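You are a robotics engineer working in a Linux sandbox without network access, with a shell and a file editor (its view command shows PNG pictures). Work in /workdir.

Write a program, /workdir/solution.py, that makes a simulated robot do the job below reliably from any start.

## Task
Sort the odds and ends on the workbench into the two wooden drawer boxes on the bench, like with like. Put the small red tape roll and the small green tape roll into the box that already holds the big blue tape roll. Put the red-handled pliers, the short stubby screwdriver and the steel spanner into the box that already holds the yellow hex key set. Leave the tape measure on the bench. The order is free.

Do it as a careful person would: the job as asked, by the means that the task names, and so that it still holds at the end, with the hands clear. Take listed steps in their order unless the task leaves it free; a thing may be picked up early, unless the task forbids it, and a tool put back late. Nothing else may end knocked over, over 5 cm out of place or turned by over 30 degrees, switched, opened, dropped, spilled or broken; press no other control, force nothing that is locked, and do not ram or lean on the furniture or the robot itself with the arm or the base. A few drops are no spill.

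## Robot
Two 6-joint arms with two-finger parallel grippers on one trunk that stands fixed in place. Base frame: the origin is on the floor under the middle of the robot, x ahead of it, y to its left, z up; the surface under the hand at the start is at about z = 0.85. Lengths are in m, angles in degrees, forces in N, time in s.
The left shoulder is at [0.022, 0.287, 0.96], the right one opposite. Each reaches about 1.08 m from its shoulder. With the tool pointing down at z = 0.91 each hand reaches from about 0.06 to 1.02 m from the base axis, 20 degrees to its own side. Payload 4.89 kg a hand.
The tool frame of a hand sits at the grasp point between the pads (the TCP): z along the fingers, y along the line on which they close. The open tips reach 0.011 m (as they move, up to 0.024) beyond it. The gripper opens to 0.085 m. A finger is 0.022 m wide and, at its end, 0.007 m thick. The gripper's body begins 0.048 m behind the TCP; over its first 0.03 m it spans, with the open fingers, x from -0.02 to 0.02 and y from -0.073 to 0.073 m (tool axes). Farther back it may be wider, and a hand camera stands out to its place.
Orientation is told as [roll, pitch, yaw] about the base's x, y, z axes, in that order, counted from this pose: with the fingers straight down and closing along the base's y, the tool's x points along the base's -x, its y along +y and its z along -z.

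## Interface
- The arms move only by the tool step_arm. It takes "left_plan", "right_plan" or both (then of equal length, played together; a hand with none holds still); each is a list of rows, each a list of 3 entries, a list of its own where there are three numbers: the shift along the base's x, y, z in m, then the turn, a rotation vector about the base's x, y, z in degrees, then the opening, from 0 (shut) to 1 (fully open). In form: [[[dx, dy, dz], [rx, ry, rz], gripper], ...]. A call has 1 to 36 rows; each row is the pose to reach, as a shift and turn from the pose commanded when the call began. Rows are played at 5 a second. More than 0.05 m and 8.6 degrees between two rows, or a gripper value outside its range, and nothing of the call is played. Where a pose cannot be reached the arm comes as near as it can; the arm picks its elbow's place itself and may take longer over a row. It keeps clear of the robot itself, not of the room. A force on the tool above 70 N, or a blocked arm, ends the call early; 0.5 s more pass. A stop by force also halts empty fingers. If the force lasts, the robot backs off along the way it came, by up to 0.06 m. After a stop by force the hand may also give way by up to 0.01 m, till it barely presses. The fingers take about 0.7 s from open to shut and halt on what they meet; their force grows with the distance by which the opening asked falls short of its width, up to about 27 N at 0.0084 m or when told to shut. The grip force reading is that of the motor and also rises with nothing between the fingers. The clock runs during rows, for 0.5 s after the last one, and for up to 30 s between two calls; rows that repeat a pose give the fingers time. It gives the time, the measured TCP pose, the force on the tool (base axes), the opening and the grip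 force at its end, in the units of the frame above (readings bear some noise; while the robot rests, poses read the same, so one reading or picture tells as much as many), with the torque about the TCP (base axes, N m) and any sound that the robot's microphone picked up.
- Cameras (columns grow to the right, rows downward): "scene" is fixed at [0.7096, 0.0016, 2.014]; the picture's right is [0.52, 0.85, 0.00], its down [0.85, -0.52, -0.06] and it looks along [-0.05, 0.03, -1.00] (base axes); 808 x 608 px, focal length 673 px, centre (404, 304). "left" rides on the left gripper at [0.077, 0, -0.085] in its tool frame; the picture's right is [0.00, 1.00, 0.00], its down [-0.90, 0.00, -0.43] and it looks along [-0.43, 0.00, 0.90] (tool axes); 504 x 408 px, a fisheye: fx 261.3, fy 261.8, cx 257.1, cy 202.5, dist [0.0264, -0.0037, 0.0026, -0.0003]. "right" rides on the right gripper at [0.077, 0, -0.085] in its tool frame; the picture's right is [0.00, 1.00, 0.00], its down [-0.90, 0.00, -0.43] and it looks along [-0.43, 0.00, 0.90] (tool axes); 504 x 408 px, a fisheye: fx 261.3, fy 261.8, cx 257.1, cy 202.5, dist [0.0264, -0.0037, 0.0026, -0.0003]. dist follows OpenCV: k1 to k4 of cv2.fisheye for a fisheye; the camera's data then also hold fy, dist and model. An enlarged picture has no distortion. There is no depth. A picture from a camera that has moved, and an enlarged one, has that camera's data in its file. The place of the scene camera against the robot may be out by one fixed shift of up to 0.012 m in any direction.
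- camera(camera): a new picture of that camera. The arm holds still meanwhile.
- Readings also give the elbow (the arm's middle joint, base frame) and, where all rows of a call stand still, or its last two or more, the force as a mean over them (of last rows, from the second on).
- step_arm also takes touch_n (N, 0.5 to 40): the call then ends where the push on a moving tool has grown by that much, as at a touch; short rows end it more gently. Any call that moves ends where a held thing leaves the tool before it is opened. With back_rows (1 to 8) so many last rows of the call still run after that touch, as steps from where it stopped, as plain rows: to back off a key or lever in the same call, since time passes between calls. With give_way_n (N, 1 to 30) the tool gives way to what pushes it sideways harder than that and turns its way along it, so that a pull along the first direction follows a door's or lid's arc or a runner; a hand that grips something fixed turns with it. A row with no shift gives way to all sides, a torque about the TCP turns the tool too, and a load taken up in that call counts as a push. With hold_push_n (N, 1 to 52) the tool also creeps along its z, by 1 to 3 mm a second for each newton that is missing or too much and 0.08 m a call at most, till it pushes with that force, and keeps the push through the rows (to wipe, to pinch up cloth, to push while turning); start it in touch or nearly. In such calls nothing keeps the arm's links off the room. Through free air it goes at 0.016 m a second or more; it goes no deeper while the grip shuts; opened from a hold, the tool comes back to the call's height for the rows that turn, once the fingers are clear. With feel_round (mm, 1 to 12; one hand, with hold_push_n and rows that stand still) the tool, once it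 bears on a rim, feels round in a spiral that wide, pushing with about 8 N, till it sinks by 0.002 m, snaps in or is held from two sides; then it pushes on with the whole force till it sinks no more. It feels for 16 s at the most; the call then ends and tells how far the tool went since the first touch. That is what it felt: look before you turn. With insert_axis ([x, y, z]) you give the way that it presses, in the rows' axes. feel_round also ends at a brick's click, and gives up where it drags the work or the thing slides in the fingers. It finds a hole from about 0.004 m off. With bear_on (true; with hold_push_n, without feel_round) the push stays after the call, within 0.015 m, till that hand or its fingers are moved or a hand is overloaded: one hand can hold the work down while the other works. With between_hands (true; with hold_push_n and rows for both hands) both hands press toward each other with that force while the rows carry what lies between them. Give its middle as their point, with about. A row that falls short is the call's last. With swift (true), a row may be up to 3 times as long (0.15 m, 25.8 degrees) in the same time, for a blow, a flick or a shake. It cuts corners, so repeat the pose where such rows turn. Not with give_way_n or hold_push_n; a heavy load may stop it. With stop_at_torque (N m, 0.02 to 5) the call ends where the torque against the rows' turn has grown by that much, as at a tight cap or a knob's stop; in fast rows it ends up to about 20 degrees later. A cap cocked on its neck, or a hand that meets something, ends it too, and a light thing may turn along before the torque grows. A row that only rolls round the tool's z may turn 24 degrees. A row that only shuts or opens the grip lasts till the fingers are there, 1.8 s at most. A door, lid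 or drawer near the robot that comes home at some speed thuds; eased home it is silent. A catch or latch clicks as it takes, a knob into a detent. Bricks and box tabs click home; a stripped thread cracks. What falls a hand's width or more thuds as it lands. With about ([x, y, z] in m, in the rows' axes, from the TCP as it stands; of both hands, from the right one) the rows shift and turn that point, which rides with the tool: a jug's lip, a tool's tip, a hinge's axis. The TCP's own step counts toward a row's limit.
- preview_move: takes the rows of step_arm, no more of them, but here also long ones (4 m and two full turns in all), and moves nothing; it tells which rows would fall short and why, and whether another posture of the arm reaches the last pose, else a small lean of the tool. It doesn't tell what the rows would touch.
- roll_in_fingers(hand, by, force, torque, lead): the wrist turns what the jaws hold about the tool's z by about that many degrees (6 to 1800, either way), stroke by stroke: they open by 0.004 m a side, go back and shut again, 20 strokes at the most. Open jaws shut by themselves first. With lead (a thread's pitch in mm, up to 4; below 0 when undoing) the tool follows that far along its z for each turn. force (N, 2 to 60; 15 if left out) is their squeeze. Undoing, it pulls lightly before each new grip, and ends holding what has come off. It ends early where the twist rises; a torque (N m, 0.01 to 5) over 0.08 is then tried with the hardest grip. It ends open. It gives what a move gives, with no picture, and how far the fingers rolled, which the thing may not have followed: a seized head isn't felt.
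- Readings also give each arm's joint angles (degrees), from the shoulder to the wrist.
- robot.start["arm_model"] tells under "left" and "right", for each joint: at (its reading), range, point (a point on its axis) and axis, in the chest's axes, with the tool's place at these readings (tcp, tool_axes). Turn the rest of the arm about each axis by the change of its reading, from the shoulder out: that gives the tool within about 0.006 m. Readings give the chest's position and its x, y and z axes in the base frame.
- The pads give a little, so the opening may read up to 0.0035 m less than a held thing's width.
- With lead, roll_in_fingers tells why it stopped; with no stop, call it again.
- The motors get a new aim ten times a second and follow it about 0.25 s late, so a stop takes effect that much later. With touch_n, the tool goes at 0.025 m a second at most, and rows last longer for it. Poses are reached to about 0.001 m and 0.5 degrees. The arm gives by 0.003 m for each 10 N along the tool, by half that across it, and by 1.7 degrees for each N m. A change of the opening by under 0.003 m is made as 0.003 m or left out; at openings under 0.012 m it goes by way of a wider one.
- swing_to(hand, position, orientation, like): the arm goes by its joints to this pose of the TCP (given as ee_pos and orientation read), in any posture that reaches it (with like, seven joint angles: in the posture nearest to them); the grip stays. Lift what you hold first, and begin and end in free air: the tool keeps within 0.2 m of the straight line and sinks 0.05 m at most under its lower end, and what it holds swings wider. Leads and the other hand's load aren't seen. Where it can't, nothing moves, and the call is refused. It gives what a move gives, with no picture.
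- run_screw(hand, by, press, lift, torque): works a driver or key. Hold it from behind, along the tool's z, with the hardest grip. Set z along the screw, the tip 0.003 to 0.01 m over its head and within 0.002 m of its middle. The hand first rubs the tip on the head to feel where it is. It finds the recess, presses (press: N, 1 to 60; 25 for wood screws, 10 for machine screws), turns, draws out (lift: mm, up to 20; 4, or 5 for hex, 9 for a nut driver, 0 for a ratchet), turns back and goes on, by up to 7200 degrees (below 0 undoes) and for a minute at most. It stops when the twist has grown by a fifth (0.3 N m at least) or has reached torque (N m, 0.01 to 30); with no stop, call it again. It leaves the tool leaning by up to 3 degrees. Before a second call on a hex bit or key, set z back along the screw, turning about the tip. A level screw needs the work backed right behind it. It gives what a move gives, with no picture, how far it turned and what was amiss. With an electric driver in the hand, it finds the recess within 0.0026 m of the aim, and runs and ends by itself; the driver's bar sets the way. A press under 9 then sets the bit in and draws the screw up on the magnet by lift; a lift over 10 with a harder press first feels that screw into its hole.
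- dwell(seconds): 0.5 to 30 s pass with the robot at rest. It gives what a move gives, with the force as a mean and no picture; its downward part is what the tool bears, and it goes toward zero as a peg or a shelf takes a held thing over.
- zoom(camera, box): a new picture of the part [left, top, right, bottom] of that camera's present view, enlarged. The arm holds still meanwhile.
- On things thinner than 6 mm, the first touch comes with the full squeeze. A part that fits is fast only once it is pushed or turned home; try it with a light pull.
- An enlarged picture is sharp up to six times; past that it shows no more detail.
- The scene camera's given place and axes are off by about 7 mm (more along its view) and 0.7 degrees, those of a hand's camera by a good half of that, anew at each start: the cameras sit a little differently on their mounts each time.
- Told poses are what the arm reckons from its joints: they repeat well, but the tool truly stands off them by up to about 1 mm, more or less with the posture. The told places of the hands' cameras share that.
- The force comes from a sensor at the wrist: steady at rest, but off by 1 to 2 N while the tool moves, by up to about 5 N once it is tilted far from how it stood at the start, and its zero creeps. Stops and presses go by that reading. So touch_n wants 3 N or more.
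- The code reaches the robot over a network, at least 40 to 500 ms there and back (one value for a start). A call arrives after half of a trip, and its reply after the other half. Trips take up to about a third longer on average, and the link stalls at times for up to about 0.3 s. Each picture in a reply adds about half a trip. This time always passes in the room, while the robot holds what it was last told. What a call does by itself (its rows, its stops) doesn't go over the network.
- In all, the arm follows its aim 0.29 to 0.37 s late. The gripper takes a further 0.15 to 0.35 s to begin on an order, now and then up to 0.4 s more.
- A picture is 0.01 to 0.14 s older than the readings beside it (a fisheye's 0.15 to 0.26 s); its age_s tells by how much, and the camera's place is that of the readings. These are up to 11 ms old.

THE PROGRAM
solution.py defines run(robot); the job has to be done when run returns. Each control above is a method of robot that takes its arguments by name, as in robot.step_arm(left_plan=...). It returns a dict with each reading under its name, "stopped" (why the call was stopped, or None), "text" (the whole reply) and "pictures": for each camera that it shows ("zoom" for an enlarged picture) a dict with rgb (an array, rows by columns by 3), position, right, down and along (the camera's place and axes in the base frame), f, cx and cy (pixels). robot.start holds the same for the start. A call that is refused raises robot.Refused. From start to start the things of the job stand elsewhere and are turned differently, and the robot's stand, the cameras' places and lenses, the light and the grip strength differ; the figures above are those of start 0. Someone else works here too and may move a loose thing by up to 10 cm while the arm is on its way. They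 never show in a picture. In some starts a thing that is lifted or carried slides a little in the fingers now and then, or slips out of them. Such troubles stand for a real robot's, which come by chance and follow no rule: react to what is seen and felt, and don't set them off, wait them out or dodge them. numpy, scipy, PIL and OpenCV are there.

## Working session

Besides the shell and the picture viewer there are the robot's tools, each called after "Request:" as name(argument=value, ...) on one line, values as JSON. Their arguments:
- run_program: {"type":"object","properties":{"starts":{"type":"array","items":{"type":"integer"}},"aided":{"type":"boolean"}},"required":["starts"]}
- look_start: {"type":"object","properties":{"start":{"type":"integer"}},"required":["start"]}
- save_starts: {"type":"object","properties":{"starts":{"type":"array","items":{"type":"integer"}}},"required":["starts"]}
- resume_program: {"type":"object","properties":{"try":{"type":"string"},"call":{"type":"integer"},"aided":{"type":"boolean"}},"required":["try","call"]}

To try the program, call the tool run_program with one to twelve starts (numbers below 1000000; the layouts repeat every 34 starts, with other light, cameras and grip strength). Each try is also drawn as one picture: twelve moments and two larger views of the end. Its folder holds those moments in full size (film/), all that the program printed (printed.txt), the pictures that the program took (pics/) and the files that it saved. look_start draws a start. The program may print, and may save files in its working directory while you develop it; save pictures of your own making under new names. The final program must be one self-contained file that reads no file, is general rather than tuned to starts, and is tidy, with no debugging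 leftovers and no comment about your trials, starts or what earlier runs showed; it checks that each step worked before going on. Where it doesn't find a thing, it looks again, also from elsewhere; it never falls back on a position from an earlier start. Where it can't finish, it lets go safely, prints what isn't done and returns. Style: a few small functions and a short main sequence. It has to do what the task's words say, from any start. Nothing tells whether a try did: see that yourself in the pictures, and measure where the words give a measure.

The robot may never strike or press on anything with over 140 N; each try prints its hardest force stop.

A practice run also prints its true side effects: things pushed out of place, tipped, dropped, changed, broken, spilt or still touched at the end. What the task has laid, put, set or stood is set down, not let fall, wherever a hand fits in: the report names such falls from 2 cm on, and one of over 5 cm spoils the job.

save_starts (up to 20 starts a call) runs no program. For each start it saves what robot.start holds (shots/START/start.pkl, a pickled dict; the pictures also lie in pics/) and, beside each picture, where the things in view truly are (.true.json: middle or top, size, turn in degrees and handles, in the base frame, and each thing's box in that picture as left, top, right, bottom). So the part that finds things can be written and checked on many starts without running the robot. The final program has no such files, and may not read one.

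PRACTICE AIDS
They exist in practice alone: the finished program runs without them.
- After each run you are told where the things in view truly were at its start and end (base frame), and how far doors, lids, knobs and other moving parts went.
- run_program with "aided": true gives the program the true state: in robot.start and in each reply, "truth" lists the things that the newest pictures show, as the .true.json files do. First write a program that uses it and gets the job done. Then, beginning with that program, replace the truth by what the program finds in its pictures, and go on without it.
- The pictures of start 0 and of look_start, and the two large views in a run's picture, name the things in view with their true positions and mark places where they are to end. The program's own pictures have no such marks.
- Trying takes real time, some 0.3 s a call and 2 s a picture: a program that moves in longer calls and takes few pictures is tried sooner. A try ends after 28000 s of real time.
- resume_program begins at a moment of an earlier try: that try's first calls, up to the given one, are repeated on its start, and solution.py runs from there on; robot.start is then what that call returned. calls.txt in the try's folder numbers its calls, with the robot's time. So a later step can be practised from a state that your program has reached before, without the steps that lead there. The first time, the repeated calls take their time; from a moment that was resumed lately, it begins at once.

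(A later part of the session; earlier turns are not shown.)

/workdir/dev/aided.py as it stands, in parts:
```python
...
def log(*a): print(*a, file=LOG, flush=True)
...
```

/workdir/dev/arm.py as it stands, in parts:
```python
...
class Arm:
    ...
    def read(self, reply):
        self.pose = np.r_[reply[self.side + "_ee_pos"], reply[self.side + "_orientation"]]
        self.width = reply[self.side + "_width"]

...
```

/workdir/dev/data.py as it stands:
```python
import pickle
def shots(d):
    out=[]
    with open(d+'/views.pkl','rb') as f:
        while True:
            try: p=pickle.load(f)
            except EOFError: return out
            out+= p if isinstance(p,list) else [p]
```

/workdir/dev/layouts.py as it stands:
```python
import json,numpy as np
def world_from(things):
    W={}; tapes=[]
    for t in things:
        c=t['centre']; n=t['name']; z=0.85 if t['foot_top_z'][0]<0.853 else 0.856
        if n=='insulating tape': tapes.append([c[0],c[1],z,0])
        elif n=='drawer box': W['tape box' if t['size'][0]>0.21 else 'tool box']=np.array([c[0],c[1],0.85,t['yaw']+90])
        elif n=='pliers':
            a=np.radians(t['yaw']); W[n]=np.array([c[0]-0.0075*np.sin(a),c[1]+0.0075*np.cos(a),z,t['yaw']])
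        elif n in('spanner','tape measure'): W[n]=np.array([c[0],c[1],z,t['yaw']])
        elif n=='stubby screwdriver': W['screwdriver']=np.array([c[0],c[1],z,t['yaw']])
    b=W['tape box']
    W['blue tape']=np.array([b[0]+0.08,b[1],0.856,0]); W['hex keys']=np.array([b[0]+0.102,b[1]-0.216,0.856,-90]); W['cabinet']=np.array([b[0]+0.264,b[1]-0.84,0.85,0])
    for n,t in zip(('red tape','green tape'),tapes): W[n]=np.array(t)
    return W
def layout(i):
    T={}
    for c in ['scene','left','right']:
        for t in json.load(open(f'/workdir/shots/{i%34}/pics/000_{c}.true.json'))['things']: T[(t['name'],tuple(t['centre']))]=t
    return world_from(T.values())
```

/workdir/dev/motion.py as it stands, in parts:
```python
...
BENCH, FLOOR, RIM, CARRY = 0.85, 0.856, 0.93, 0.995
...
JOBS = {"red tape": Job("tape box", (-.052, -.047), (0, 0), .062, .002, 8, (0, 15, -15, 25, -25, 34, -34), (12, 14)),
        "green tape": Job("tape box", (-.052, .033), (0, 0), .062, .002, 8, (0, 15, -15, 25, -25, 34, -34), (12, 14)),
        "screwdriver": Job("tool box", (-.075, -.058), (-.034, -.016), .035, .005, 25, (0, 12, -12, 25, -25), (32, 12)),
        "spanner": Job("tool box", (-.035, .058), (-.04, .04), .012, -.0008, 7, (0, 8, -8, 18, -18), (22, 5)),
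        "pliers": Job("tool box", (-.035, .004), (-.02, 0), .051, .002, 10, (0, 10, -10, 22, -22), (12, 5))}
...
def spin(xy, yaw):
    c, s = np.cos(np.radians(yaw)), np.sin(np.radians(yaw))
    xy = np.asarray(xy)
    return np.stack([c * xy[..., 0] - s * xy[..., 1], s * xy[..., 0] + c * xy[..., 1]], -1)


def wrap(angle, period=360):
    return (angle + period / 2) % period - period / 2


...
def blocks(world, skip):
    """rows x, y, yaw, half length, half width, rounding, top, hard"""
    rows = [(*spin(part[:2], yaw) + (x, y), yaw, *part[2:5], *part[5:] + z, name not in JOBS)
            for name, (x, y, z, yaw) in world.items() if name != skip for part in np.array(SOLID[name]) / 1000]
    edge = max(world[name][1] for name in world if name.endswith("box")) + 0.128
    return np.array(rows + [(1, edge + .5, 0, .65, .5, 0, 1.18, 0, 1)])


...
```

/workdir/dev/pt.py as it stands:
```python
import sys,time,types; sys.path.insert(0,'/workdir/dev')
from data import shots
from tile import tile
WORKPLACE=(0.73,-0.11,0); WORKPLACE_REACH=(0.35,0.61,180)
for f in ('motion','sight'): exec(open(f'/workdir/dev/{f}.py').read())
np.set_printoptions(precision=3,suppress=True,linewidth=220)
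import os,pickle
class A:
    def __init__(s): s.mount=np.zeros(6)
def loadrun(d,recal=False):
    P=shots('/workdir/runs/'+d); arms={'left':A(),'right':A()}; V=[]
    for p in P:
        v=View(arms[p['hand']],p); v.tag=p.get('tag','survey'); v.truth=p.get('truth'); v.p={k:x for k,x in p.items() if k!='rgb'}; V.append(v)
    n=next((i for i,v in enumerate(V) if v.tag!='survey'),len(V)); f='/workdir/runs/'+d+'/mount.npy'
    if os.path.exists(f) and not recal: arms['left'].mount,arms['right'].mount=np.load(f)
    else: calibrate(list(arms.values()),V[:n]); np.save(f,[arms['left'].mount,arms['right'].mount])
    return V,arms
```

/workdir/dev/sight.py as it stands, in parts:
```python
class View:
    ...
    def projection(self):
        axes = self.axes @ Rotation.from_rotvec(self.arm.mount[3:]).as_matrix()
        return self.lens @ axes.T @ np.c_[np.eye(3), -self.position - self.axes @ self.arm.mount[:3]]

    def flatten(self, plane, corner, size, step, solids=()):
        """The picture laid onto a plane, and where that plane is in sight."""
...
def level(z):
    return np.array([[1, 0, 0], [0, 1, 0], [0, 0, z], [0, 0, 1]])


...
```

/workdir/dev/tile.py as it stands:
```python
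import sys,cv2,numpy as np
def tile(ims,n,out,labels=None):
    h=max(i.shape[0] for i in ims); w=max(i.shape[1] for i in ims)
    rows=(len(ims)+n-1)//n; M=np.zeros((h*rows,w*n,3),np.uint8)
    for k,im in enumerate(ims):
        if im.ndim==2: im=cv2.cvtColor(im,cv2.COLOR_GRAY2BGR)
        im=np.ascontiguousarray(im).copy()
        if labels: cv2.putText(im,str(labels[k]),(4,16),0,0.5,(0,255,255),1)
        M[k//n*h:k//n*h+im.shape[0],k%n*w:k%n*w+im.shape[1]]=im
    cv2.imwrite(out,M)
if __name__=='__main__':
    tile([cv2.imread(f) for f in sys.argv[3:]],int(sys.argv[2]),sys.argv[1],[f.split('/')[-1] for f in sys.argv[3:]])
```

View /workdir/dev/a.png

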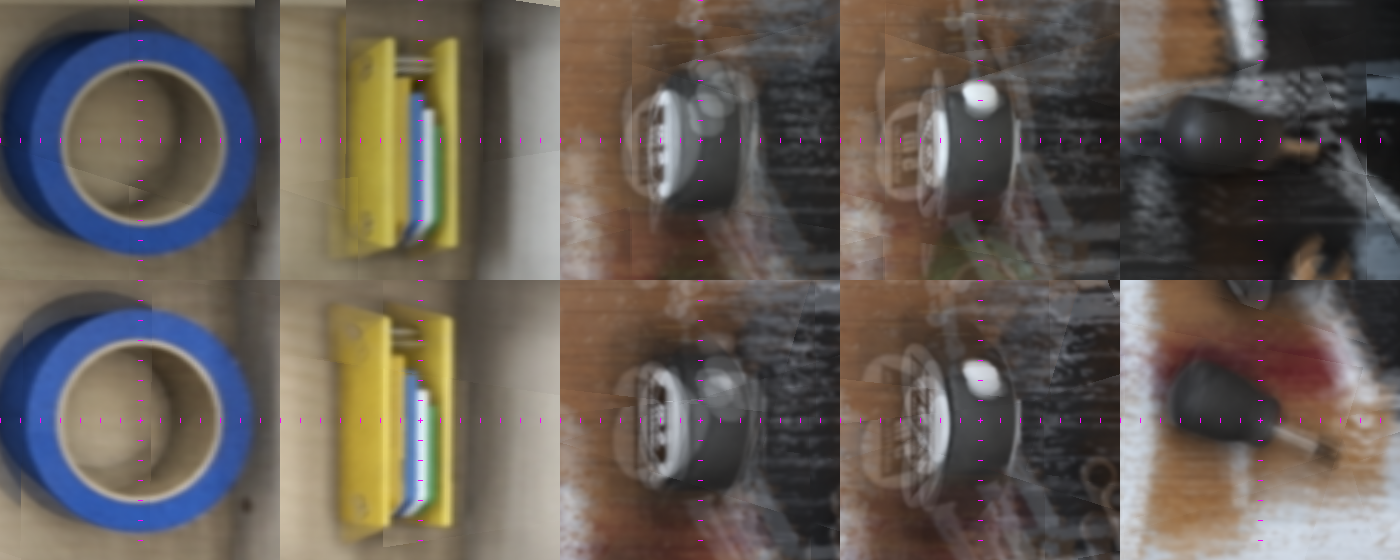

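```bash
cd /workdir && cat > dev/looks.py <<'E'


def circle(x, y, radius):
    return spin([radius, 0], np.arange(0, 361, 15)) + (x, y)


def frame(length, width):
    return np.array([(1, 1), (-1, 1), (-1, -1), (1, -1), (1, 1)]) * (length, width)


def mirrored(*lines):
    return [np.array(line) * (1, side) for line in lines for side in (1, -1)]


def roll_look(height, colour, outer, inner):
    return Look(height, colour, [circle(0, 0, outer), circle(0, 0, inner)], [circle(0, 0, (outer + inner) / 2)], 0)


def box_look(length, width):
    return Look(80, (185, 180, 160), [frame(length / 2 - i, width / 2 - i) for i in (0, 12)], [frame(length / 2 - 6, width / 2 - 6)], 15)


def pliers_look(spread):
    outside = [(-85, 23), (-80, 27), (-45, 27.5), (-20, 25.5), (0, 23), (10, 22.5), (16, 18), (34, 11)]
    inside = [(-85, 23), (-85, 17), (-80, 14), (-45, 14.5), (-20, 12.5), (0, 9), (10, 6.5), (16, 9), (33, 3)]
    jaw, handle = [(45, -12), (70, -12), (87, -5.5)], [(-80, 20.5), (-50, 21), (-20, 19.5), (0, 16.5), (8, 15)]
    lines = [spin(np.subtract(line, (42, 0)), -spread / 2) + (42, 0) for line in (outside, inside, jaw, handle)]
    return Look(10, (160, 45, 45), mirrored(*lines[:3]), mirrored(lines[3]), 180)


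Look = namedtuple("Look", "height colour outlines fills turns")
LOOKS = {
    "blue tape": roll_look(25, (40, 75, 160), 56, 41),
    "hex keys": Look(28, (180, 160, 55), mirrored([(-52, 13), (52, 13)], [(-52, 13), (-52, 18), (52, 18), (52, 13)]),
                     mirrored([(-50, 15.5), (50, 15.5)]), 90),
    "tape box": box_look(324, 218), "tool box": box_look(324, 204),
    "cabinet": Look(39, (190, 145, 90), [[(-167, -340), (-167, 340)]], [[(-160, -340), (-160, 360), (-120, 360)]], 6),
    "tape measure": Look(60, (55, 55, 55), mirrored([(-20, 16), (20, 16)]) + [circle(21, 0, 8.5)],
                         mirrored([(-22, 9), (10, 9)], [(-22, 3), (8, 3)]), 180),
    "red tape": roll_look(19, (190, 60, 60), 31, 19.5), "green tape": roll_look(19, (50, 125, 60), 31, 19.5),
    "pliers": pliers_look(0),
    "screwdriver": Look(16, (50, 50, 52), mirrored([(-50, 0), (-49, 10), (-42, 17), (-22, 17), (-6, 12.5), (1, 13), (4, 10), (4, 2.7), (44, 2.7), (47, 0)]),
                        mirrored([(-44, 4), (-40, 11), (-22, 11), (-2, 7)], [(-40, 3), (-2, 2)]), 180),
    "spanner": Look(4, None, mirrored([(-66, 5.3), (0, 6), (40, 7.3), (60, 10), (66, 13.5), (75, 14.5), (85, 9)])
                    + [circle(-76.5, 0, 10.3), circle(-76.5, 0, 6.8), circle(73, 0, 6.5)[6:19]], [], 180)}


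def trace(lines):
    """Points (as complex numbers, in m) a millimetre apart along the lines, and the lines' directions there."""
    ends = [(complex(*a), complex(*b)) for line in lines for a, b in zip(line, line[1:])]
    steps = [(a + (b - a) * share, (b - a) / abs(b - a)) for a, b in ends for share in np.arange(0, 1, 1 / abs(b - a))]
    points, directions = np.array(steps, complex).reshape(-1, 2).T
    return points / 1000, directions


def evidence(views, colour, plane, corner, size, step, solids):
    """Maps of the plane, averaged over the views: edges by their doubled angle, and likeness to the colour."""
    total, count = np.zeros((*size[::-1], 3), "f4"), np.zeros((*size[::-1], 1), "f4")
    for view in views:
        rgb, seen = view.flatten(plane, corner, size, step, solids)
        left, top, width, height = cv2.boundingRect(seen)
        if width:
            part = np.s_[top:top + height, left:left + width]
            logs = np.log(rgb[part] + np.float32(15))
            edge = ((cv2.Sobel(logs, -1, 1, 0) + 1j * cv2.Sobel(logs, -1, 0, 1)) ** 2).sum(2)
            edge /= abs(edge) + KE
            off = (logs - np.log(np.add(colour or 0, 15))) @ np.array([[3, 0, KL], [-3, 3, KL], [0, -3, KL]])
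            total[part] += np.dstack([edge.real, edge.imag, np.exp(-(off ** 2).sum(2))]) * seen[part][..., None]
            count[part] += seen[part][..., None]
    return total / np.maximum(count, min(len(views), KC))


def match(views, look, plane, guess, reach, step, solids=()):
    """The best x, y and yaw of the look on the plane within reach of the guess, and its score."""
    (outline, directions), (fill, _) = trace(look.outlines), trace(look.fills)
    points = np.r_[outline, fill]
    radius, room = int(abs(points).max() / step) + 2, np.ceil(np.divide(reach[:2], step)).astype(int)
    maps = evidence(views, look.colour, plane, guess[:2] - (room + radius) * step, 2 * (room + radius) + 1, step, solids)
    share, found = (0.5 if look.colour else 1), []
    for yaw in guess[2] + np.linspace(-reach[2], reach[2], 2 * int(np.ceil(reach[2] * radius / 90)) + 1):
        spun = np.exp(1j * np.radians(yaw))
        cells, across = points * spun / step + radius * (1 + 1j), -share * (directions * spun) ** 2 / len(outline)
        weights = np.r_[np.c_[across.real, across.imag, 0 * across.real], np.tile([0, 0, share], (len(fill), 1)) / max(len(fill), 1)]
        kernel = np.zeros((2 * radius + 1, 2 * radius + 1, 3), "f4")
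        np.add.at(kernel, (cells.imag.round().astype(int), cells.real.round().astype(int)), weights)
        S = cv2.matchTemplate(maps, kernel, cv2.TM_CCORR)
        if DEBUG is not None: DEBUG.append((yaw, S, guess[:2] - room * step, step))
        _, score, _, cell = cv2.minMaxLoc(S)
        found.append((*(guess[:2] + (cell - room) * step), wrap(yaw), score))
    return np.array(max(found, key=lambda option: option[3]))
KE, KL, KC, DEBUG = 0.5, 0.35, 2, None
E
sed -i "s/for f in ('motion','sight')/for f in ('motion','sight','looks')/" dev/pt.py
cat >> dev/pt.py <<'E'
from layouts import layout
def truth_world(V,s):
    W=layout(s)
    # tell the tapes apart by colour
    a=W['red tape']; r=[match(V,LOOKS[n],level(.869),np.r_[a[:2],0],(.005,.005,0),.002)[3] for n in ('red tape','green tape')]
    if r[1]>r[0]: W['red tape'],W['green tape']=W['green tape'],W['red tape']
    return W
def margins(V,name,w,step,look=None,solids=()):
    global DEBUG
    look=look or LOOKS[name]; DEBUG=[]
    b=match(V,look,level(w[2]+look.height/1000),np.array(WORKPLACE,float),(*WORKPLACE_REACH[:2],look.turns),step,solids)
    D,DEBUG=DEBUG,None; true=flip=other=-1; where=None
    for yaw,S,c,st in D:
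        yy,xx=np.indices(S.shape); d=np.hypot(xx*st+c[0]-w[0],yy*st+c[1]-w[1]); dy=abs(wrap(yaw-w[3],180 if name=='hex keys' else 360)) if look.turns else 0
        if dy<12: true=max(true,S[d<.008].max())
        if dy>30: flip=max(flip,S[d<.06].max())
        o=np.where(d>.06,S,-1)
        if o.max()>other: other=o.max(); k=np.unravel_index(o.argmax(),o.shape); where=np.array([k[1]*st+c[0],k[0]*st+c[1],yaw])
    return true,flip,other,where
E
cat > dev/t.py <<'E'
exec(open('/workdir/dev/pt.py').read())
cv2.setNumThreads(1)
for s in map(int,sys.argv[1:]):
    V,arms=loadrun(f'008_start{s}'); V=V[:16]; W=truth_world(V,s); print('---',s)
    for name,look in LOOKS.items():
        if name=='cabinet': continue
        t=time.time(); w=W[name]; m=margins(V,name,w,.003)
        f=match(V,look,level(w[2]+look.height/1000),w[[0,1,3]],(.008,.008,min(look.turns,6)),.001)
        print(f'{name:13} true {m[0]:.2f} flip {m[1]:.2f} other {m[2]:.2f}',m[3],f'fine {f[3]:.2f} err',((f[:2]-w[:2])*1000).round(1),wrap(f[2]-w[3]).round(1),f'{time.time()-t:.1f}s')
E
(python3 dev/t.py 0 2 > dev/o1.txt & python3 dev/t.py 9 13 > dev/o2.txt; wait); cat dev/o1.txt dev/o2.txt
```

```text
--- 0
blue tape     true 0.78 flip -1.00 other 0.14 [ 0.769 -0.305  0.   ] fine 0.73 err [1. 1.] 0.0 0.2s
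hex keys      true 0.61 flip 0.31 other 0.38 [0.712 0.241 0.   ] fine 0.54 err [-5.  1.] 0.0 1.5s
tape box      true 0.56 flip -1.00 other 0.71 [0.781 0.139 1.25 ] fine 0.48 err [-3.  2.] 0.4 1.2s
tool box      true 0.71 flip -1.00 other 0.55 [ 0.781  0.34  -0.   ] fine 0.63 err [1. 1.] 0.0 1.1s
tape measure  true 0.81 flip 0.65 other 0.68 [ 0.478 -0.395 90.   ] fine 0.82 err [ 0. -2.] 0.0 1.0s
red tape      true 0.88 flip -1.00 other 0.43 [ 0.7  -0.23  0.  ] fine 0.83 err [0. 1.] 0.0 0.1s
green tape    true 0.76 flip -1.00 other 0.45 [ 0.514 -0.092  0.   ] fine 0.71 err [0. 0.] 0.0 0.1s
pliers        true 0.61 flip 0.40 other 0.42 [  0.58   -0.299 -58.065] fine 0.56 err [0. 1.] 0.0 2.3s
screwdriver   true 0.63 flip 0.62 other 0.69 [  0.478   0.121 105.   ] fine 0.60 err [3. 0.] -1.5 1.6s
spanner       true 0.63 flip 0.51 other 0.60 [   0.796   -0.512 -102.   ] fine 0.60 err [0. 0.] -1.0 2.2s
--- 2
blue tape     true 0.68 flip -1.00 other 0.14 [0.529 0.076 0.   ] fine 0.64 err [0. 0.] 0.0 0.1s
hex keys      true 0.75 flip 0.33 other 0.37 [0.751 0.232 0.   ] fine 0.67 err [-1. -1.] 0.0 1.0s
tape box      true 0.57 flip -1.00 other 0.68 [0.73  0.139 1.25 ] fine 0.47 err [-2.  1.] 0.4 1.2s
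tool box      true 0.66 flip -1.00 other 0.56 [ 0.73   0.337 -0.   ] fine 0.57 err [-2.  4.] 0.0 1.1s
tape measure  true 0.84 flip 0.66 other 0.66 [  0.439  -0.086 -90.   ] fine 0.81 err [ 0. -3.] 0.0 1.0s
red tape      true 0.88 flip -1.00 other 0.43 [0.511 0.076 0.   ] fine 0.83 err [0. 0.] 0.0 0.1s
green tape    true 0.65 flip -1.00 other 0.43 [ 0.496 -0.065  0.   ] fine 0.60 err [0. 0.] 0.0 0.1s
pliers        true 0.66 flip 0.44 other 0.47 [  0.52   -0.38  -75.484] fine 0.59 err [ 2. -1.] 2.0 2.5s
screwdriver   true 0.63 flip 0.56 other 0.64 [   0.427   -0.389 -105.   ] fine 0.63 err [0. 2.] 1.5 1.8s
spanner       true 0.54 flip 0.48 other 0.57 [   0.748   -0.512 -102.   ] fine 0.59 err [1. 0.] -1.0 2.2s
--- 9
blue tape     true 0.65 flip -1.00 other 0.13 [0.619 0.28  0.   ] fine 0.61 err [-1.  0.] 0.0 0.2s
hex keys      true 0.43 flip 0.29 other 0.38 [0.943 0.184 0.   ] fine 0.50 err [-7.  0.] 0.0 1.3s
tape box      true 0.62 flip -1.00 other 0.72 [0.832 0.091 0.   ] fine 0.52 err [-2.  1.] 0.9 1.2s
tool box      true 0.72 flip -1.00 other 0.64 [ 0.829  0.289 -0.   ] fine 0.65 err [-3.  5.] 0.0 1.1s
tape measure  true 0.79 flip 0.64 other 0.65 [  0.538   0.121 -90.   ] fine 0.80 err [ 0. -1.] 2.0 1.0s
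red tape      true 0.86 flip -1.00 other 0.44 [ 0.823 -0.104  0.   ] fine 0.83 err [-1.  1.] 0.0 0.1s
green tape    true 0.74 flip -1.00 other 0.42 [ 0.643 -0.086  0.   ] fine 0.68 err [-1.  0.] 0.0 0.1s
pliers        true 0.56 flip 0.42 other 0.44 [   0.574   -0.437 -119.032] fine 0.52 err [1. 0.] 0.0 2.4s
screwdriver   true 0.69 flip 0.58 other 0.66 [  0.529   0.055 110.   ] fine 0.66 err [2. 2.] 3.0 1.6s
spanner       true 0.58 flip 0.50 other 0.59 [ 0.508 -0.401 90.   ] fine 0.61 err [1. 1.] 1.0 2.2s
--- 13
blue tape     true 0.78 flip -1.00 other 0.15 [ 0.784 -0.314  0.   ] fine 0.74 err [0. 1.] 0.0 0.1s
hex keys      true 0.67 flip 0.31 other 0.35 [0.718 0.148 0.   ] fine 0.65 err [-5.  0.] -1.5 1.0s
tape box      true 0.74 flip -1.00 other 0.77 [0.733 0.037 1.25 ] fine 0.62 err [0. 1.] 0.4 1.2s
tool box      true 0.77 flip -1.00 other 0.73 [ 0.73   0.238 -0.   ] fine 0.67 err [0. 5.] 0.0 1.2s
tape measure  true 0.80 flip 0.64 other 0.71 [ 0.439 -0.122 90.   ] fine 0.79 err [ 0. -1.] 0.0 1.0s
red tape      true 0.80 flip -1.00 other 0.41 [ 0.829 -0.17   0.   ] fine 0.77 err [0. 0.] 0.0 0.1s
green tape    true 0.71 flip -1.00 other 0.42 [0.451 0.028 0.   ] fine 0.67 err [0. 1.] 0.0 0.1s
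pliers        true 0.52 flip 0.36 other 0.37 [  0.475  -0.428 139.355] fine 0.46 err [2. 3.] -3.0 2.8s
screwdriver   true 0.71 flip 0.56 other 0.68 [  0.43   -0.095 105.   ] fine 0.69 err [-1.  0.] -3.0 1.7s
spanner       true 0.53 flip 0.43 other 0.55 [  0.853  -0.464 -90.   ] fine 0.55 err [0. 0.] -1.0 2.2s
```

```bash
cd /workdir && cat > dev/t2.py <<'E'
exec(open('/workdir/dev/pt.py').read())
ims=[]
s=0
V,arms=loadrun(f'008_start{s}'); V=V[:16]
corner=np.array([.40,-.70]); size=np.array([400,620]); step=.0015
def show(E):
    e=E[...,0]+1j*E[...,1]
    hsv=np.dstack([(np.angle(e)%(2*np.pi))/2/np.pi*180,np.full(e.shape,200),abs(e)*255]).astype('u1'); return cv2.cvtColor(hsv,cv2.COLOR_HSV2BGR)
for z in (.85,.866):
    F=[v.flatten(level(z),corner,size,step) for v in V]; n=sum(f[1] for f in F)[...,None]+1e-6
    m=sum(f[0]*f[1][...,None].astype(float) for f in F)/n
    ims.append(m.astype('u1')[...,::-1]); ims.append(show(evidence(V,(50,50,50),level(z),corner,size,step,())))
    L=[np.log(f[0]+15.) for f in F]; ml=sum(l*f[1][...,None] for l,f in zip(L,F))/n
    D=[l-ml for l in L]; D=[d-cv2.GaussianBlur(d*f[1][...,None],(0,0),25)/(cv2.GaussianBlur(f[1].astype(float),(0,0),25)[...,None]+1e-6) for d,f in zip(D,F)]
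    sd=np.sqrt(sum((d**2).mean(2)*f[1] for d,f in zip(D,F))/n[...,0]); ims.append((sd*800).clip(0,255).astype('u1'))
    ims.append((n[...,0]*25).astype('u1') if z==.85 else (evidence(V,(50,50,50),level(z),corner,size,step,())[...,2]*255).astype('u1'))
tile(ims,4,'/workdir/dev/a.png')
E
python3 dev/t2.py
```

```text
(no output)
```

View /workdir/dev/a.png

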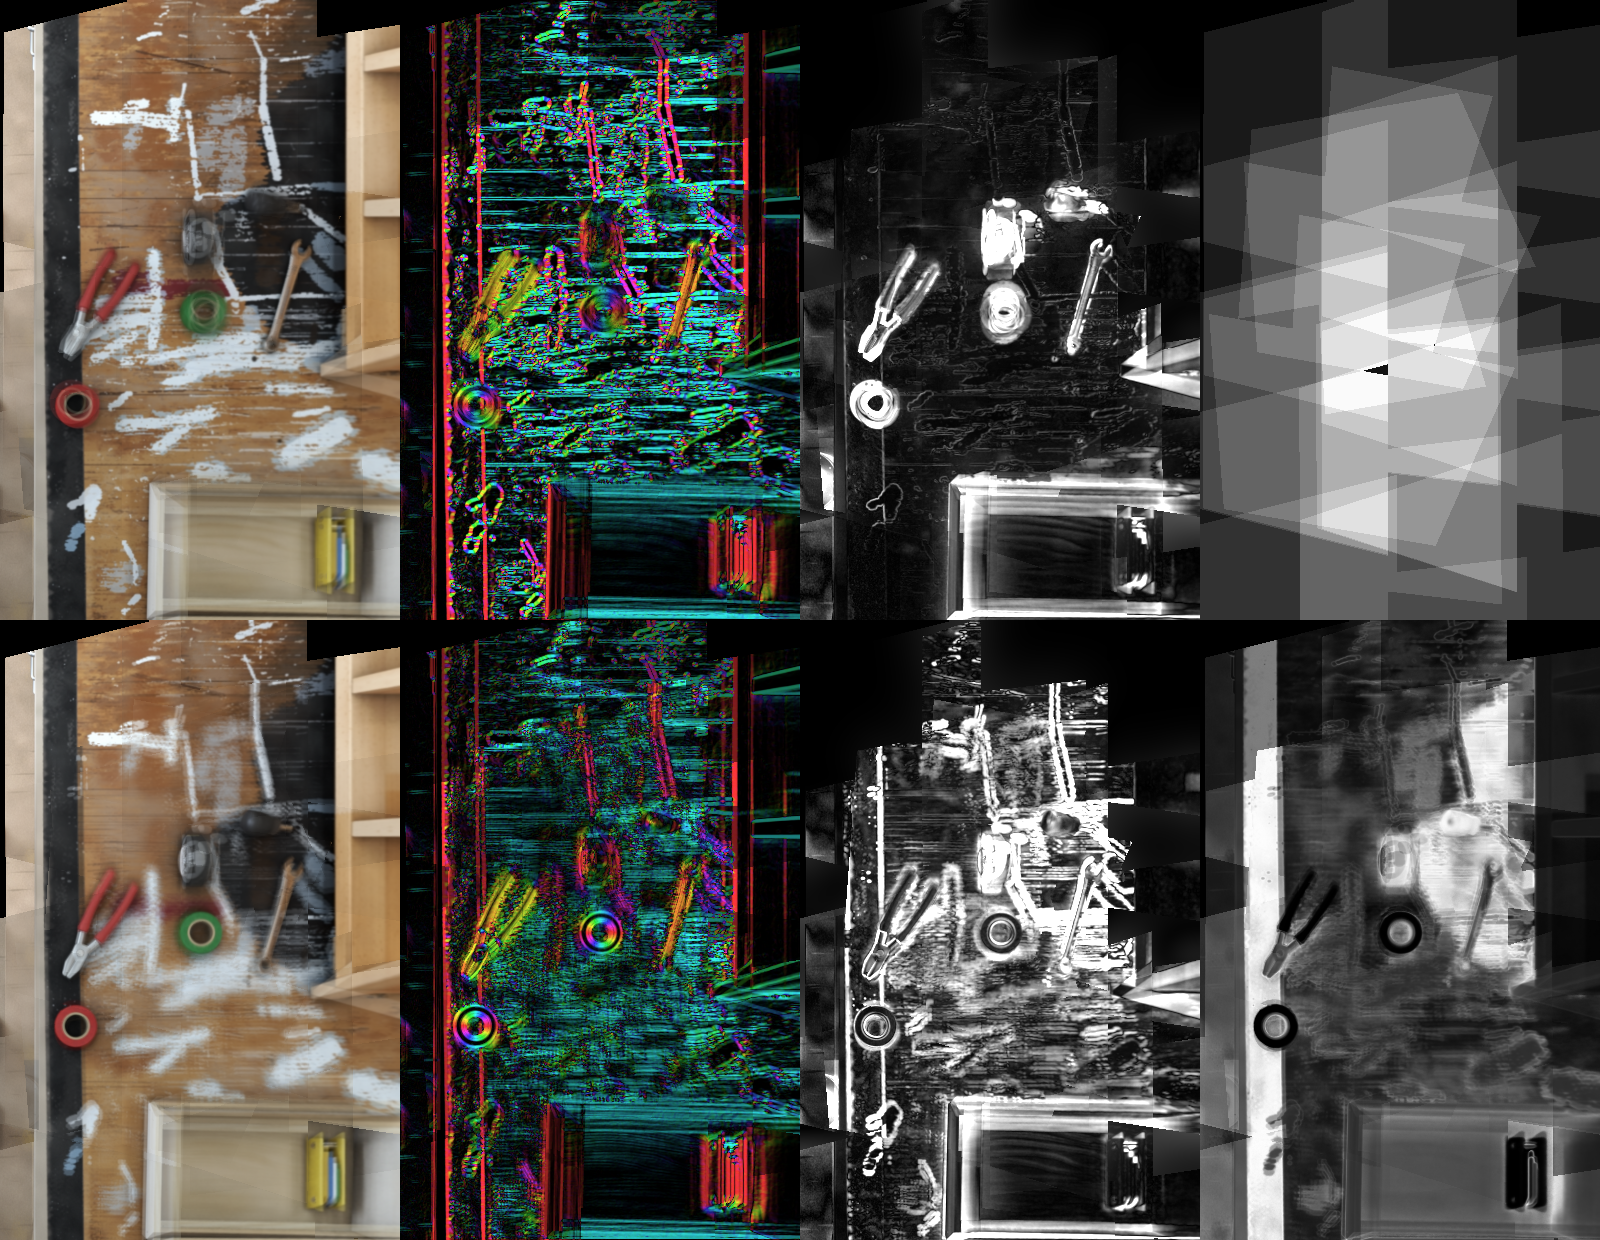

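```bash
cd /workdir && python3 - <<'E'
s=open('dev/looks.py').read()
old=s[s.index("def evidence("):]
new='''def slopes(views, plane, corner, size, step, solids):
    """For each view: the part of the map that it covers, where it sees, its log colours and their gradients."""
    for view in views:
        rgb, seen = view.flatten(plane, corner, size, step, solids)
        left, top, width, height = cv2.boundingRect(seen)
        if width:
            part = np.s_[top:top + height, left:left + width]
            logs, seen = np.log(rgb[part] + np.float32(15)), seen[part][..., None]
            yield part, seen, logs, cv2.Sobel(logs, -1, 1, 0) * seen, cv2.Sobel(logs, -1, 0, 1) * seen


def relief(views, corner, size, step, solids):
    """A map of how far the views disagree about the bench: near 0 for paint, near 1 for a thing that lies on it."""
    total = np.zeros((*size[::-1], 4), "f4")
    for part, seen, _, dx, dy in slopes(views, level(BENCH), corner, size, step, solids):
        dx, dy = dx.mean(2), dy.mean(2)
        total[part] += np.dstack([dx, dy, dx ** 2 + dy ** 2, seen])
    dx, dy, power, count = total.transpose(2, 0, 1)
    scatter, power = (power - (dx ** 2 + dy ** 2) / count.clip(1)) / (count - 1).clip(1), power / count.clip(1)
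    return cv2.GaussianBlur(scatter, (0, 0), KS) / (cv2.GaussianBlur(power, (0, 0), KS) + KR)


def evidence(views, colour, plane, corner, size, step, solids):
    """Maps of the plane, averaged over the views: edges by their doubled angle, and likeness to the colour."""
    total = np.zeros((*size[::-1], 4), "f4")
    for part, seen, logs, dx, dy in slopes(views, plane, corner, size, step, solids):
        xx, yy, xy = (cv2.transform(product, np.ones((1, 3))) for product in (dx * dx, dy * dy, dx * dy))
        off = cv2.transform(logs - np.log(np.add(colour or 0, 15), dtype="f4"), np.array([[3, -3, 0], [0, 3, -3], [KL, KL, KL]]))
        tint = np.exp(-cv2.transform(off * off, np.ones((1, 3)))) * seen[..., 0]
        total[part] += np.dstack([(xx - yy) / (xx + yy + KE), 2 * xy / (xx + yy + KE), tint, seen])
    return total[..., :3] / total[..., 3:].clip(min(len(views), KC))


def correlate(maps, look, step, yaws, radius):
    (outline, directions), (fill, _) = trace(look.outlines), trace(look.fills)
    points = np.r_[outline, fill]
    share = (0.5 if look.colour else 1)
    for yaw in yaws:
        spun = np.exp(1j * np.radians(yaw))
        cells, across = points * spun / step + radius * (1 + 1j), -share * (directions * spun) ** 2 / len(outline)
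        weights = np.r_[np.c_[across.real, across.imag, 0 * across.real], np.tile([0, 0, share], (len(fill), 1)) / max(len(fill), 1)]
        kernel = np.zeros((2 * radius + 1, 2 * radius + 1, 3), "f4")
        np.add.at(kernel, (cells.imag.round().astype(int), cells.real.round().astype(int)), weights)
        yield yaw, cv2.matchTemplate(maps, kernel, cv2.TM_CCORR)


def match(views, look, plane, guess, reach, step, solids=(), raised=False):
    """The best x, y and yaw of the look on the plane within reach of the guess, and its score."""
    radius, room = int(abs(trace(look.outlines + look.fills)[0]).max() / step) + 2, np.ceil(np.divide(reach[:2], step)).astype(int)
    grid = guess[:2] - (room + radius) * step, 4 * (room + radius) + 1, step / 2, solids
    maps = evidence(views, look.colour, plane, *grid)
    if raised:
        maps *= relief(views, *grid)[..., None]
    found = []
    for yaw, S in correlate(cv2.pyrDown(maps), look, step, guess[2] + np.linspace(-reach[2], reach[2], 2 * int(np.ceil(reach[2] * radius / 90)) + 1), radius):
        if DEBUG is not None: DEBUG.append((yaw, S, guess[:2] - room * step, step))
        _, score, _, cell = cv2.minMaxLoc(S)
        found.append((*(guess[:2] + (cell - room) * step), wrap(yaw), score))
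    return np.array(max(found, key=lambda option: option[3]))


def outline_boxes(world):
    """The eight corners of each block of the things that stay where they are."""
    signs = np.array(list(itertools.product((-1, 1), repeat=3)))
    return [np.c_[spin(signs[:, :2] * (length + 0.6 * rounding, width + 0.6 * rounding), yaw) + (x, y),
                  np.where(signs[:, 2] > 0, min(top, 1.1), BENCH + 0.004)]
            for x, y, yaw, length, width, rounding, top, bottom, hard in blocks(world, None)[:-1] if hard and bottom < BENCH]
KE, KL, KC, KS, KR, DEBUG = 0.5, 0.35, 2, 2, 0.05, None
'''
open('dev/looks.py','w').write(s.replace(old,new))
s=open('dev/pt.py').read().replace("look=None,solids=()):","look=None,solids=(),raised=False):").replace("step,solids)","step,solids,raised)")
open('dev/pt.py','w').write(s)
E
cat > dev/t.py <<'E'
exec(open('/workdir/dev/pt.py').read())
cv2.setNumThreads(1)
for s in map(int,sys.argv[1:]):
    V,arms=loadrun(f'008_start{s}'); V=V[:16]; W=truth_world(V,s); so=outline_boxes(W)
    for name in ('tape measure','red tape','pliers','screwdriver','spanner'):
        look=LOOKS[name]
        t=time.time(); w=W[name]; m=margins(V,name,w,.003,solids=so if name in JOBS else outline_boxes({k:v for k,v in W.items() if k!=name}),raised=True)
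        print(s,f'{name:13} true {m[0]:.2f} flip {m[1]:.2f} other {m[2]:.2f}',m[3],f'{time.time()-t:.1f}s')
    if s==0:
        cv2.imwrite('/workdir/dev/a.png',np.hstack([relief(V,np.array([.38,-.72]),np.array([467,800]),.0015,o)*255 for o in ((),so)]).clip(0,255).astype('u1'))
E
(python3 dev/t.py 0 2 1 3 > dev/o1.txt & python3 dev/t.py 9 13 5 12 > dev/o2.txt; wait); cat dev/o1.txt dev/o2.txt | sort -k2,3 -s
```

```text
0 pliers        true 0.34 flip 0.19 other 0.22 [  0.583  -0.308 -58.065] 2.5s
2 pliers        true 0.41 flip 0.28 other 0.31 [  0.52   -0.383 -75.484] 2.4s
1 pliers        true 0.33 flip 0.21 other 0.23 [   0.463   -0.359 -124.839] 2.4s
3 pliers        true 0.27 flip 0.17 other 0.20 [  0.493  -0.224 -92.903] 2.5s
9 pliers        true 0.36 flip 0.24 other 0.26 [   0.571   -0.443 -119.032] 2.6s
13 pliers        true 0.32 flip 0.19 other 0.21 [  0.469  -0.431 145.161] 2.4s
5 pliers        true 0.35 flip 0.21 other 0.23 [  0.676  -0.473 -52.258] 2.4s
12 pliers        true 0.43 flip 0.27 other 0.29 [  0.61   -0.428 -37.742] 2.4s
0 red tape      true 0.53 flip -1.00 other 0.28 [ 0.7   -0.233  0.   ] 0.4s
2 red tape      true 0.58 flip -1.00 other 0.26 [0.511 0.076 0.   ] 0.4s
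1 red tape      true 0.54 flip -1.00 other 0.26 [ 0.709 -0.152  0.   ] 0.4s
3 red tape      true 0.61 flip -1.00 other 0.26 [ 0.649 -0.101  0.   ] 0.4s
9 red tape      true 0.61 flip -1.00 other 0.21 [ 0.823 -0.104  0.   ] 0.4s
13 red tape      true 0.48 flip -1.00 other 0.19 [ 0.832 -0.17   0.   ] 0.4s
5 red tape      true 0.56 flip -1.00 other 0.26 [0.604 0.031 0.   ] 0.4s
12 red tape      true 0.61 flip -1.00 other 0.17 [ 0.58  -0.407  0.   ] 0.4s
0 screwdriver   true 0.45 flip 0.40 other 0.37 [  0.505  -0.215 -70.   ] 1.9s
2 screwdriver   true 0.41 flip 0.35 other 0.29 [  0.703  -0.329 -75.   ] 1.8s
1 screwdriver   true 0.51 flip 0.42 other 0.31 [ 0.682 -0.284 50.   ] 1.8s
3 screwdriver   true 0.43 flip 0.38 other 0.27 [ 0.679 -0.101  0.   ] 2.0s
9 screwdriver   true 0.52 flip 0.44 other 0.30 [   0.685   -0.311 -160.   ] 1.9s
13 screwdriver   true 0.51 flip 0.41 other 0.32 [ 0.715 -0.281 45.   ] 1.8s
5 screwdriver   true 0.47 flip 0.40 other 0.30 [  0.745  -0.275 -45.   ] 1.8s
12 screwdriver   true 0.47 flip 0.40 other 0.39 [  0.511  -0.371 -50.   ] 1.8s
0 spanner       true 0.18 flip 0.12 other 0.23 [  0.529  -0.248 111.   ] 2.4s
2 spanner       true 0.32 flip 0.26 other 0.26 [  0.517  -0.311 111.   ] 2.4s
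1 spanner       true 0.27 flip 0.18 other 0.25 [ 0.49  -0.299 48.   ] 2.3s
3 spanner       true 0.24 flip 0.16 other 0.24 [  0.502  -0.323 -87.   ] 2.3s
9 spanner       true 0.17 flip 0.12 other 0.30 [ 0.592 -0.371 57.   ] 2.5s
13 spanner       true 0.19 flip 0.14 other 0.31 [  0.535  -0.461 -45.   ] 2.3s
5 spanner       true 0.15 flip 0.14 other 0.30 [  0.646  -0.41  138.   ] 2.3s
12 spanner       true 0.20 flip 0.14 other 0.33 [  0.565  -0.374 144.   ] 2.3s
0 tape measure  true 0.71 flip 0.61 other 0.39 [ 0.799 -0.401 -8.182] 1.3s
2 tape measure  true 0.70 flip 0.59 other 0.31 [ 0.7   -0.305 -8.182] 1.2s
1 tape measure  true 0.67 flip 0.58 other 0.29 [  0.805   0.181 171.818] 1.2s
3 tape measure  true 0.70 flip 0.58 other 0.26 [  0.49  -0.17 -90.  ] 1.2s
9 tape measure  true 0.69 flip 0.60 other 0.36 [ 0.793 -0.419  0.   ] 1.3s
13 tape measure  true 0.64 flip 0.54 other 0.29 [  0.805   0.181 171.818] 1.2s
5 tape measure  true 0.67 flip 0.55 other 0.33 [ 0.793 -0.419  0.   ] 1.2s
12 tape measure  true 0.70 flip 0.61 other 0.38 [  0.517  -0.341 -49.091] 1.2s
```

View /workdir/dev/a.png

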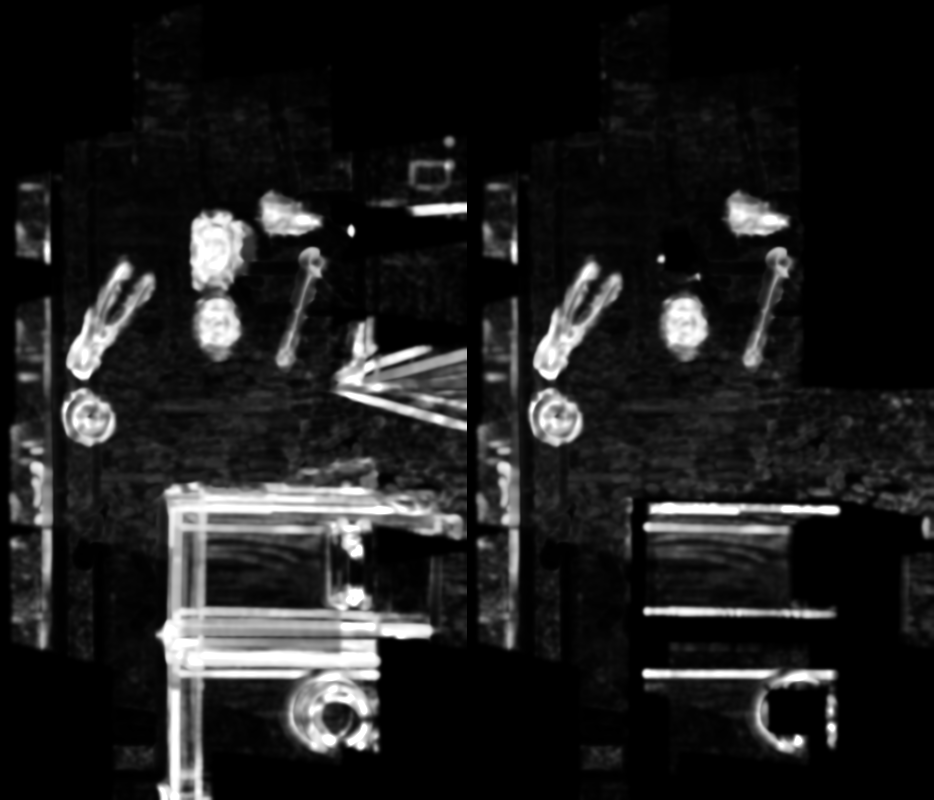

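```bash
cd /workdir && cat > dev/t2.py <<'E'
exec(open('/workdir/dev/pt.py').read())
ims=[]
for s in (2,9):
    V,arms=loadrun(f'008_start{s}'); V=V[:16]; W=layout(s)
    corner=W['tape box'][:2]-(.19,.345); size=np.array([380,480]); step=.001
    F=[v.flatten(level(.93),corner,size,step) for v in V]; n=sum(f[1] for f in F)[...,None]+1e-6
    m=np.ascontiguousarray((sum(f[0]*f[1][...,None].astype(float) for f in F)/n).astype('u1')[...,::-1])
    m=cv2.resize(m,None,fx=2,fy=2,interpolation=cv2.INTER_CUBIC)
    for b in ('tape box','tool box'):
        for l in LOOKS[b].outlines:
            p=trace([l])[0][::12]; p=(spin(np.c_[p.real,p.imag],W[b][3])+W[b][:2]-corner)*2000+.5
            for q in p: cv2.circle(m,tuple(q.round().astype(int)),1,(255,0,255),-1)
    ims.append(m)
tile(ims,2,'/workdir/dev/a.png')
E
python3 dev/t2.py
```

```text
(no output)
```

View /workdir/dev/a.png

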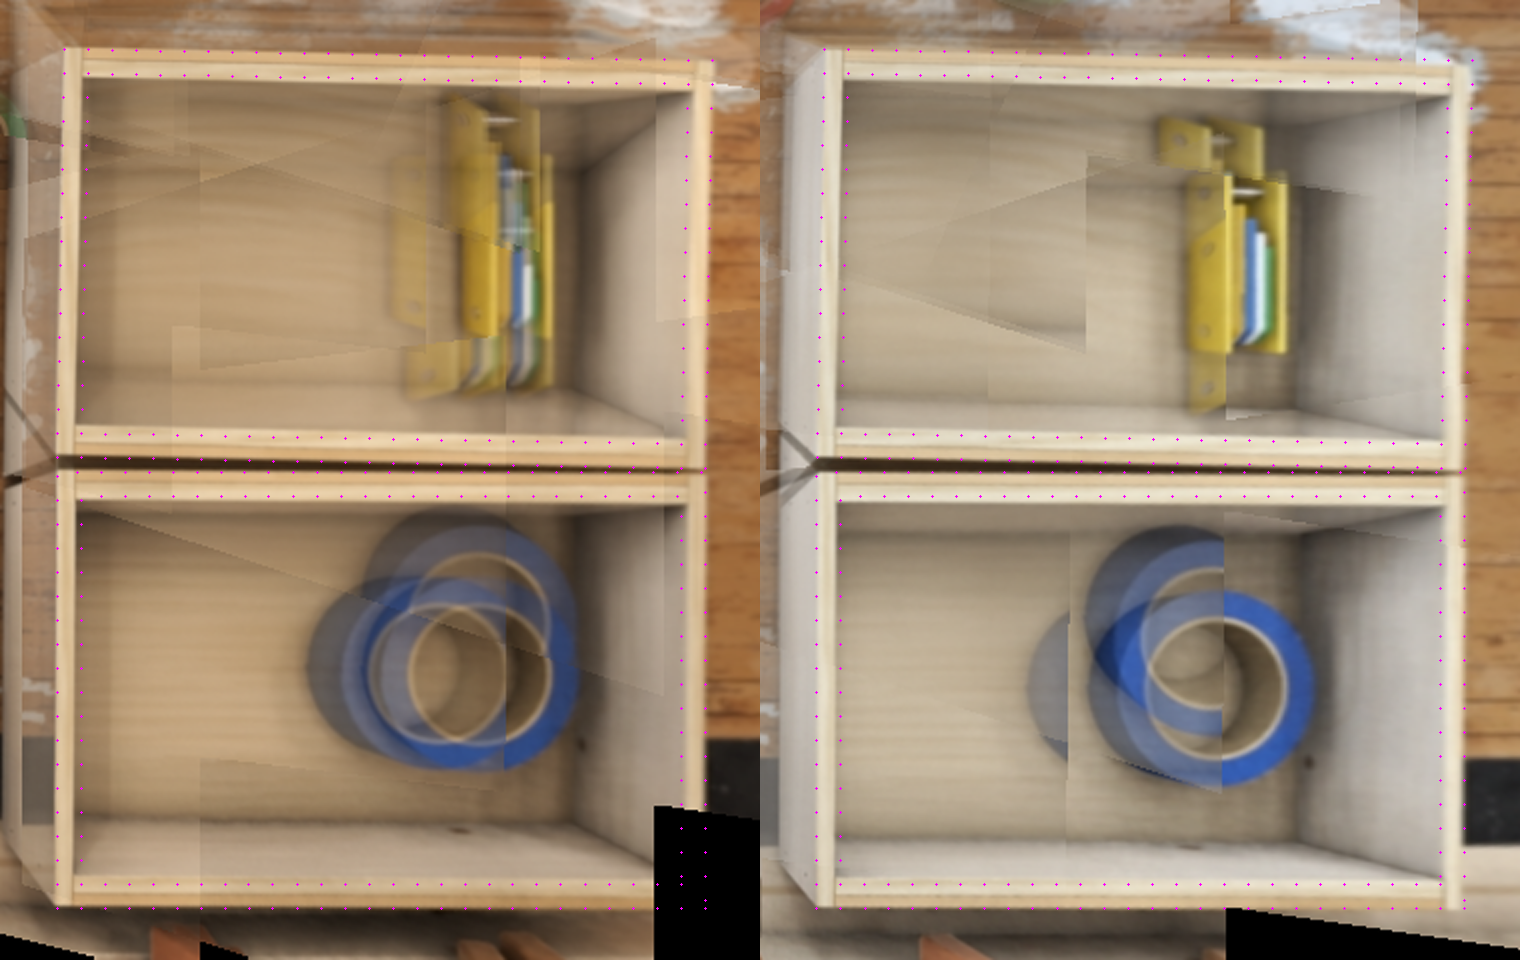

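```bash
cd /workdir && cat > dev/t2.py <<'E'
exec(open('/workdir/dev/pt.py').read())
R={}
for s in (0,1,2,3,5,9,12,13):
    V,arms=loadrun(f'008_start{s}'); V=V[:16]; W=truth_world(V,s)
    for side,arm in arms.items():
        U=[v for v in V if v.arm is arm]
        px=np.concatenate([v.image[::4,::4][v.image[::4,::4,3]==255][:,:3] for v in U])
        R.setdefault('p97',[]).append(np.percentile(px,97,axis=0)); R.setdefault('mean',[]).append(np.exp(np.log(px+15.).mean(0))-15)
        for name in ('red tape','green tape','pliers','screwdriver','tape measure','blue tape','hex keys'):
            l=LOOKS[name]; p=trace(l.fills)[0]; P=np.c_[spin(np.c_[p.real,p.imag],W[name][3])+W[name][:2],np.full(len(p),W[name][2]+l.height/1000),np.ones(len(p))]
            c=[]
            for v in U:
                q=P@v.projection().T; q=(q[:,:2]/q[:,2:]).round().astype(int); ok=((q>=0)&(q<504)).all(1); x=v.image[q[ok,1],q[ok,0]]; c.append(x[x[:,3]==255,:3])
            c=np.concatenate(c); R.setdefault(name,[]).append(np.median(c,0) if len(c)>40 else np.full(3,np.nan))
M=np.array([[1,-1,0],[0,1,-1],[1/3,1/3,1/3]]).T
L={k:np.log(np.array(v)+15)@M for k,v in R.items()}
for k,v in L.items():
    print(f'{k:13}',np.nanmedian(R[k],0).round(),'sd',np.nanstd(v,0).round(2),'range',np.nanmin(v,0).round(2),np.nanmax(v,0).round(2),'sd/p97',np.nanstd(v-L['p97'],0).round(2),'sd/mean',np.nanstd(v-L['mean'],0).round(2))
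E
python3 dev/t2.py
```

```text
p97           [222. 224. 225.] sd [0.03 0.04 0.06] range [-0.04 -0.04  5.36] [0.08 0.09 5.56] sd/p97 [0. 0. 0.] sd/mean [0.03 0.02 0.08]
mean          [128. 111.  94.] sd [0.03 0.03 0.09] range [0.07 0.12 4.68] [0.2  0.23 5.  ] sd/p97 [0.03 0.02 0.08] sd/mean [0. 0. 0.]
red tape      [179.  61.  60.] sd [0.05 0.03 0.09] range [ 0.81 -0.03  4.51] [1.01 0.08 4.81] sd/p97 [0.05 0.03 0.06] sd/mean [0.05 0.01 0.06]
green tape    [ 62. 126.  70.] sd [0.05 0.02 0.1 ] range [-0.68  0.46  4.41] [-0.5   0.53  4.8 ] sd/p97 [0.04 0.03 0.07] sd/mean [0.04 0.02 0.07]
pliers        [180.  77.  78.] sd [0.07 0.03 0.15] range [ 0.59 -0.01  4.5 ] [0.82 0.08 5.02] sd/p97 [0.05 0.01 0.13] sd/mean [0.05 0.01 0.12]
screwdriver   [54. 53. 53.] sd [0.03 0.03 0.12] range [-0.04 -0.02  4.05] [0.07 0.08 4.45] sd/p97 [0.02 0.03 0.08] sd/mean [0.01 0.01 0.09]
tape measure  [68. 68. 67.] sd [0.03 0.03 0.08] range [-0.03 -0.01  4.3 ] [0.06 0.08 4.56] sd/p97 [0.01 0.01 0.05] sd/mean [0.01 0.01 0.03]
blue tape     [ 54.  88. 162.] sd [0.04 0.05 0.15] range [-0.44 -0.57  4.45] [-0.3  -0.44  4.95] sd/p97 [0.03 0.03 0.11] sd/mean [0.02 0.03 0.07]
hex keys      [212. 188. 100.] sd [0.04 0.07 0.1 ] range [0.02 0.45 4.99] [0.14 0.75 5.35] sd/p97 [0.03 0.07 0.1 ] sd/mean [0.02 0.07 0.1 ]
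```

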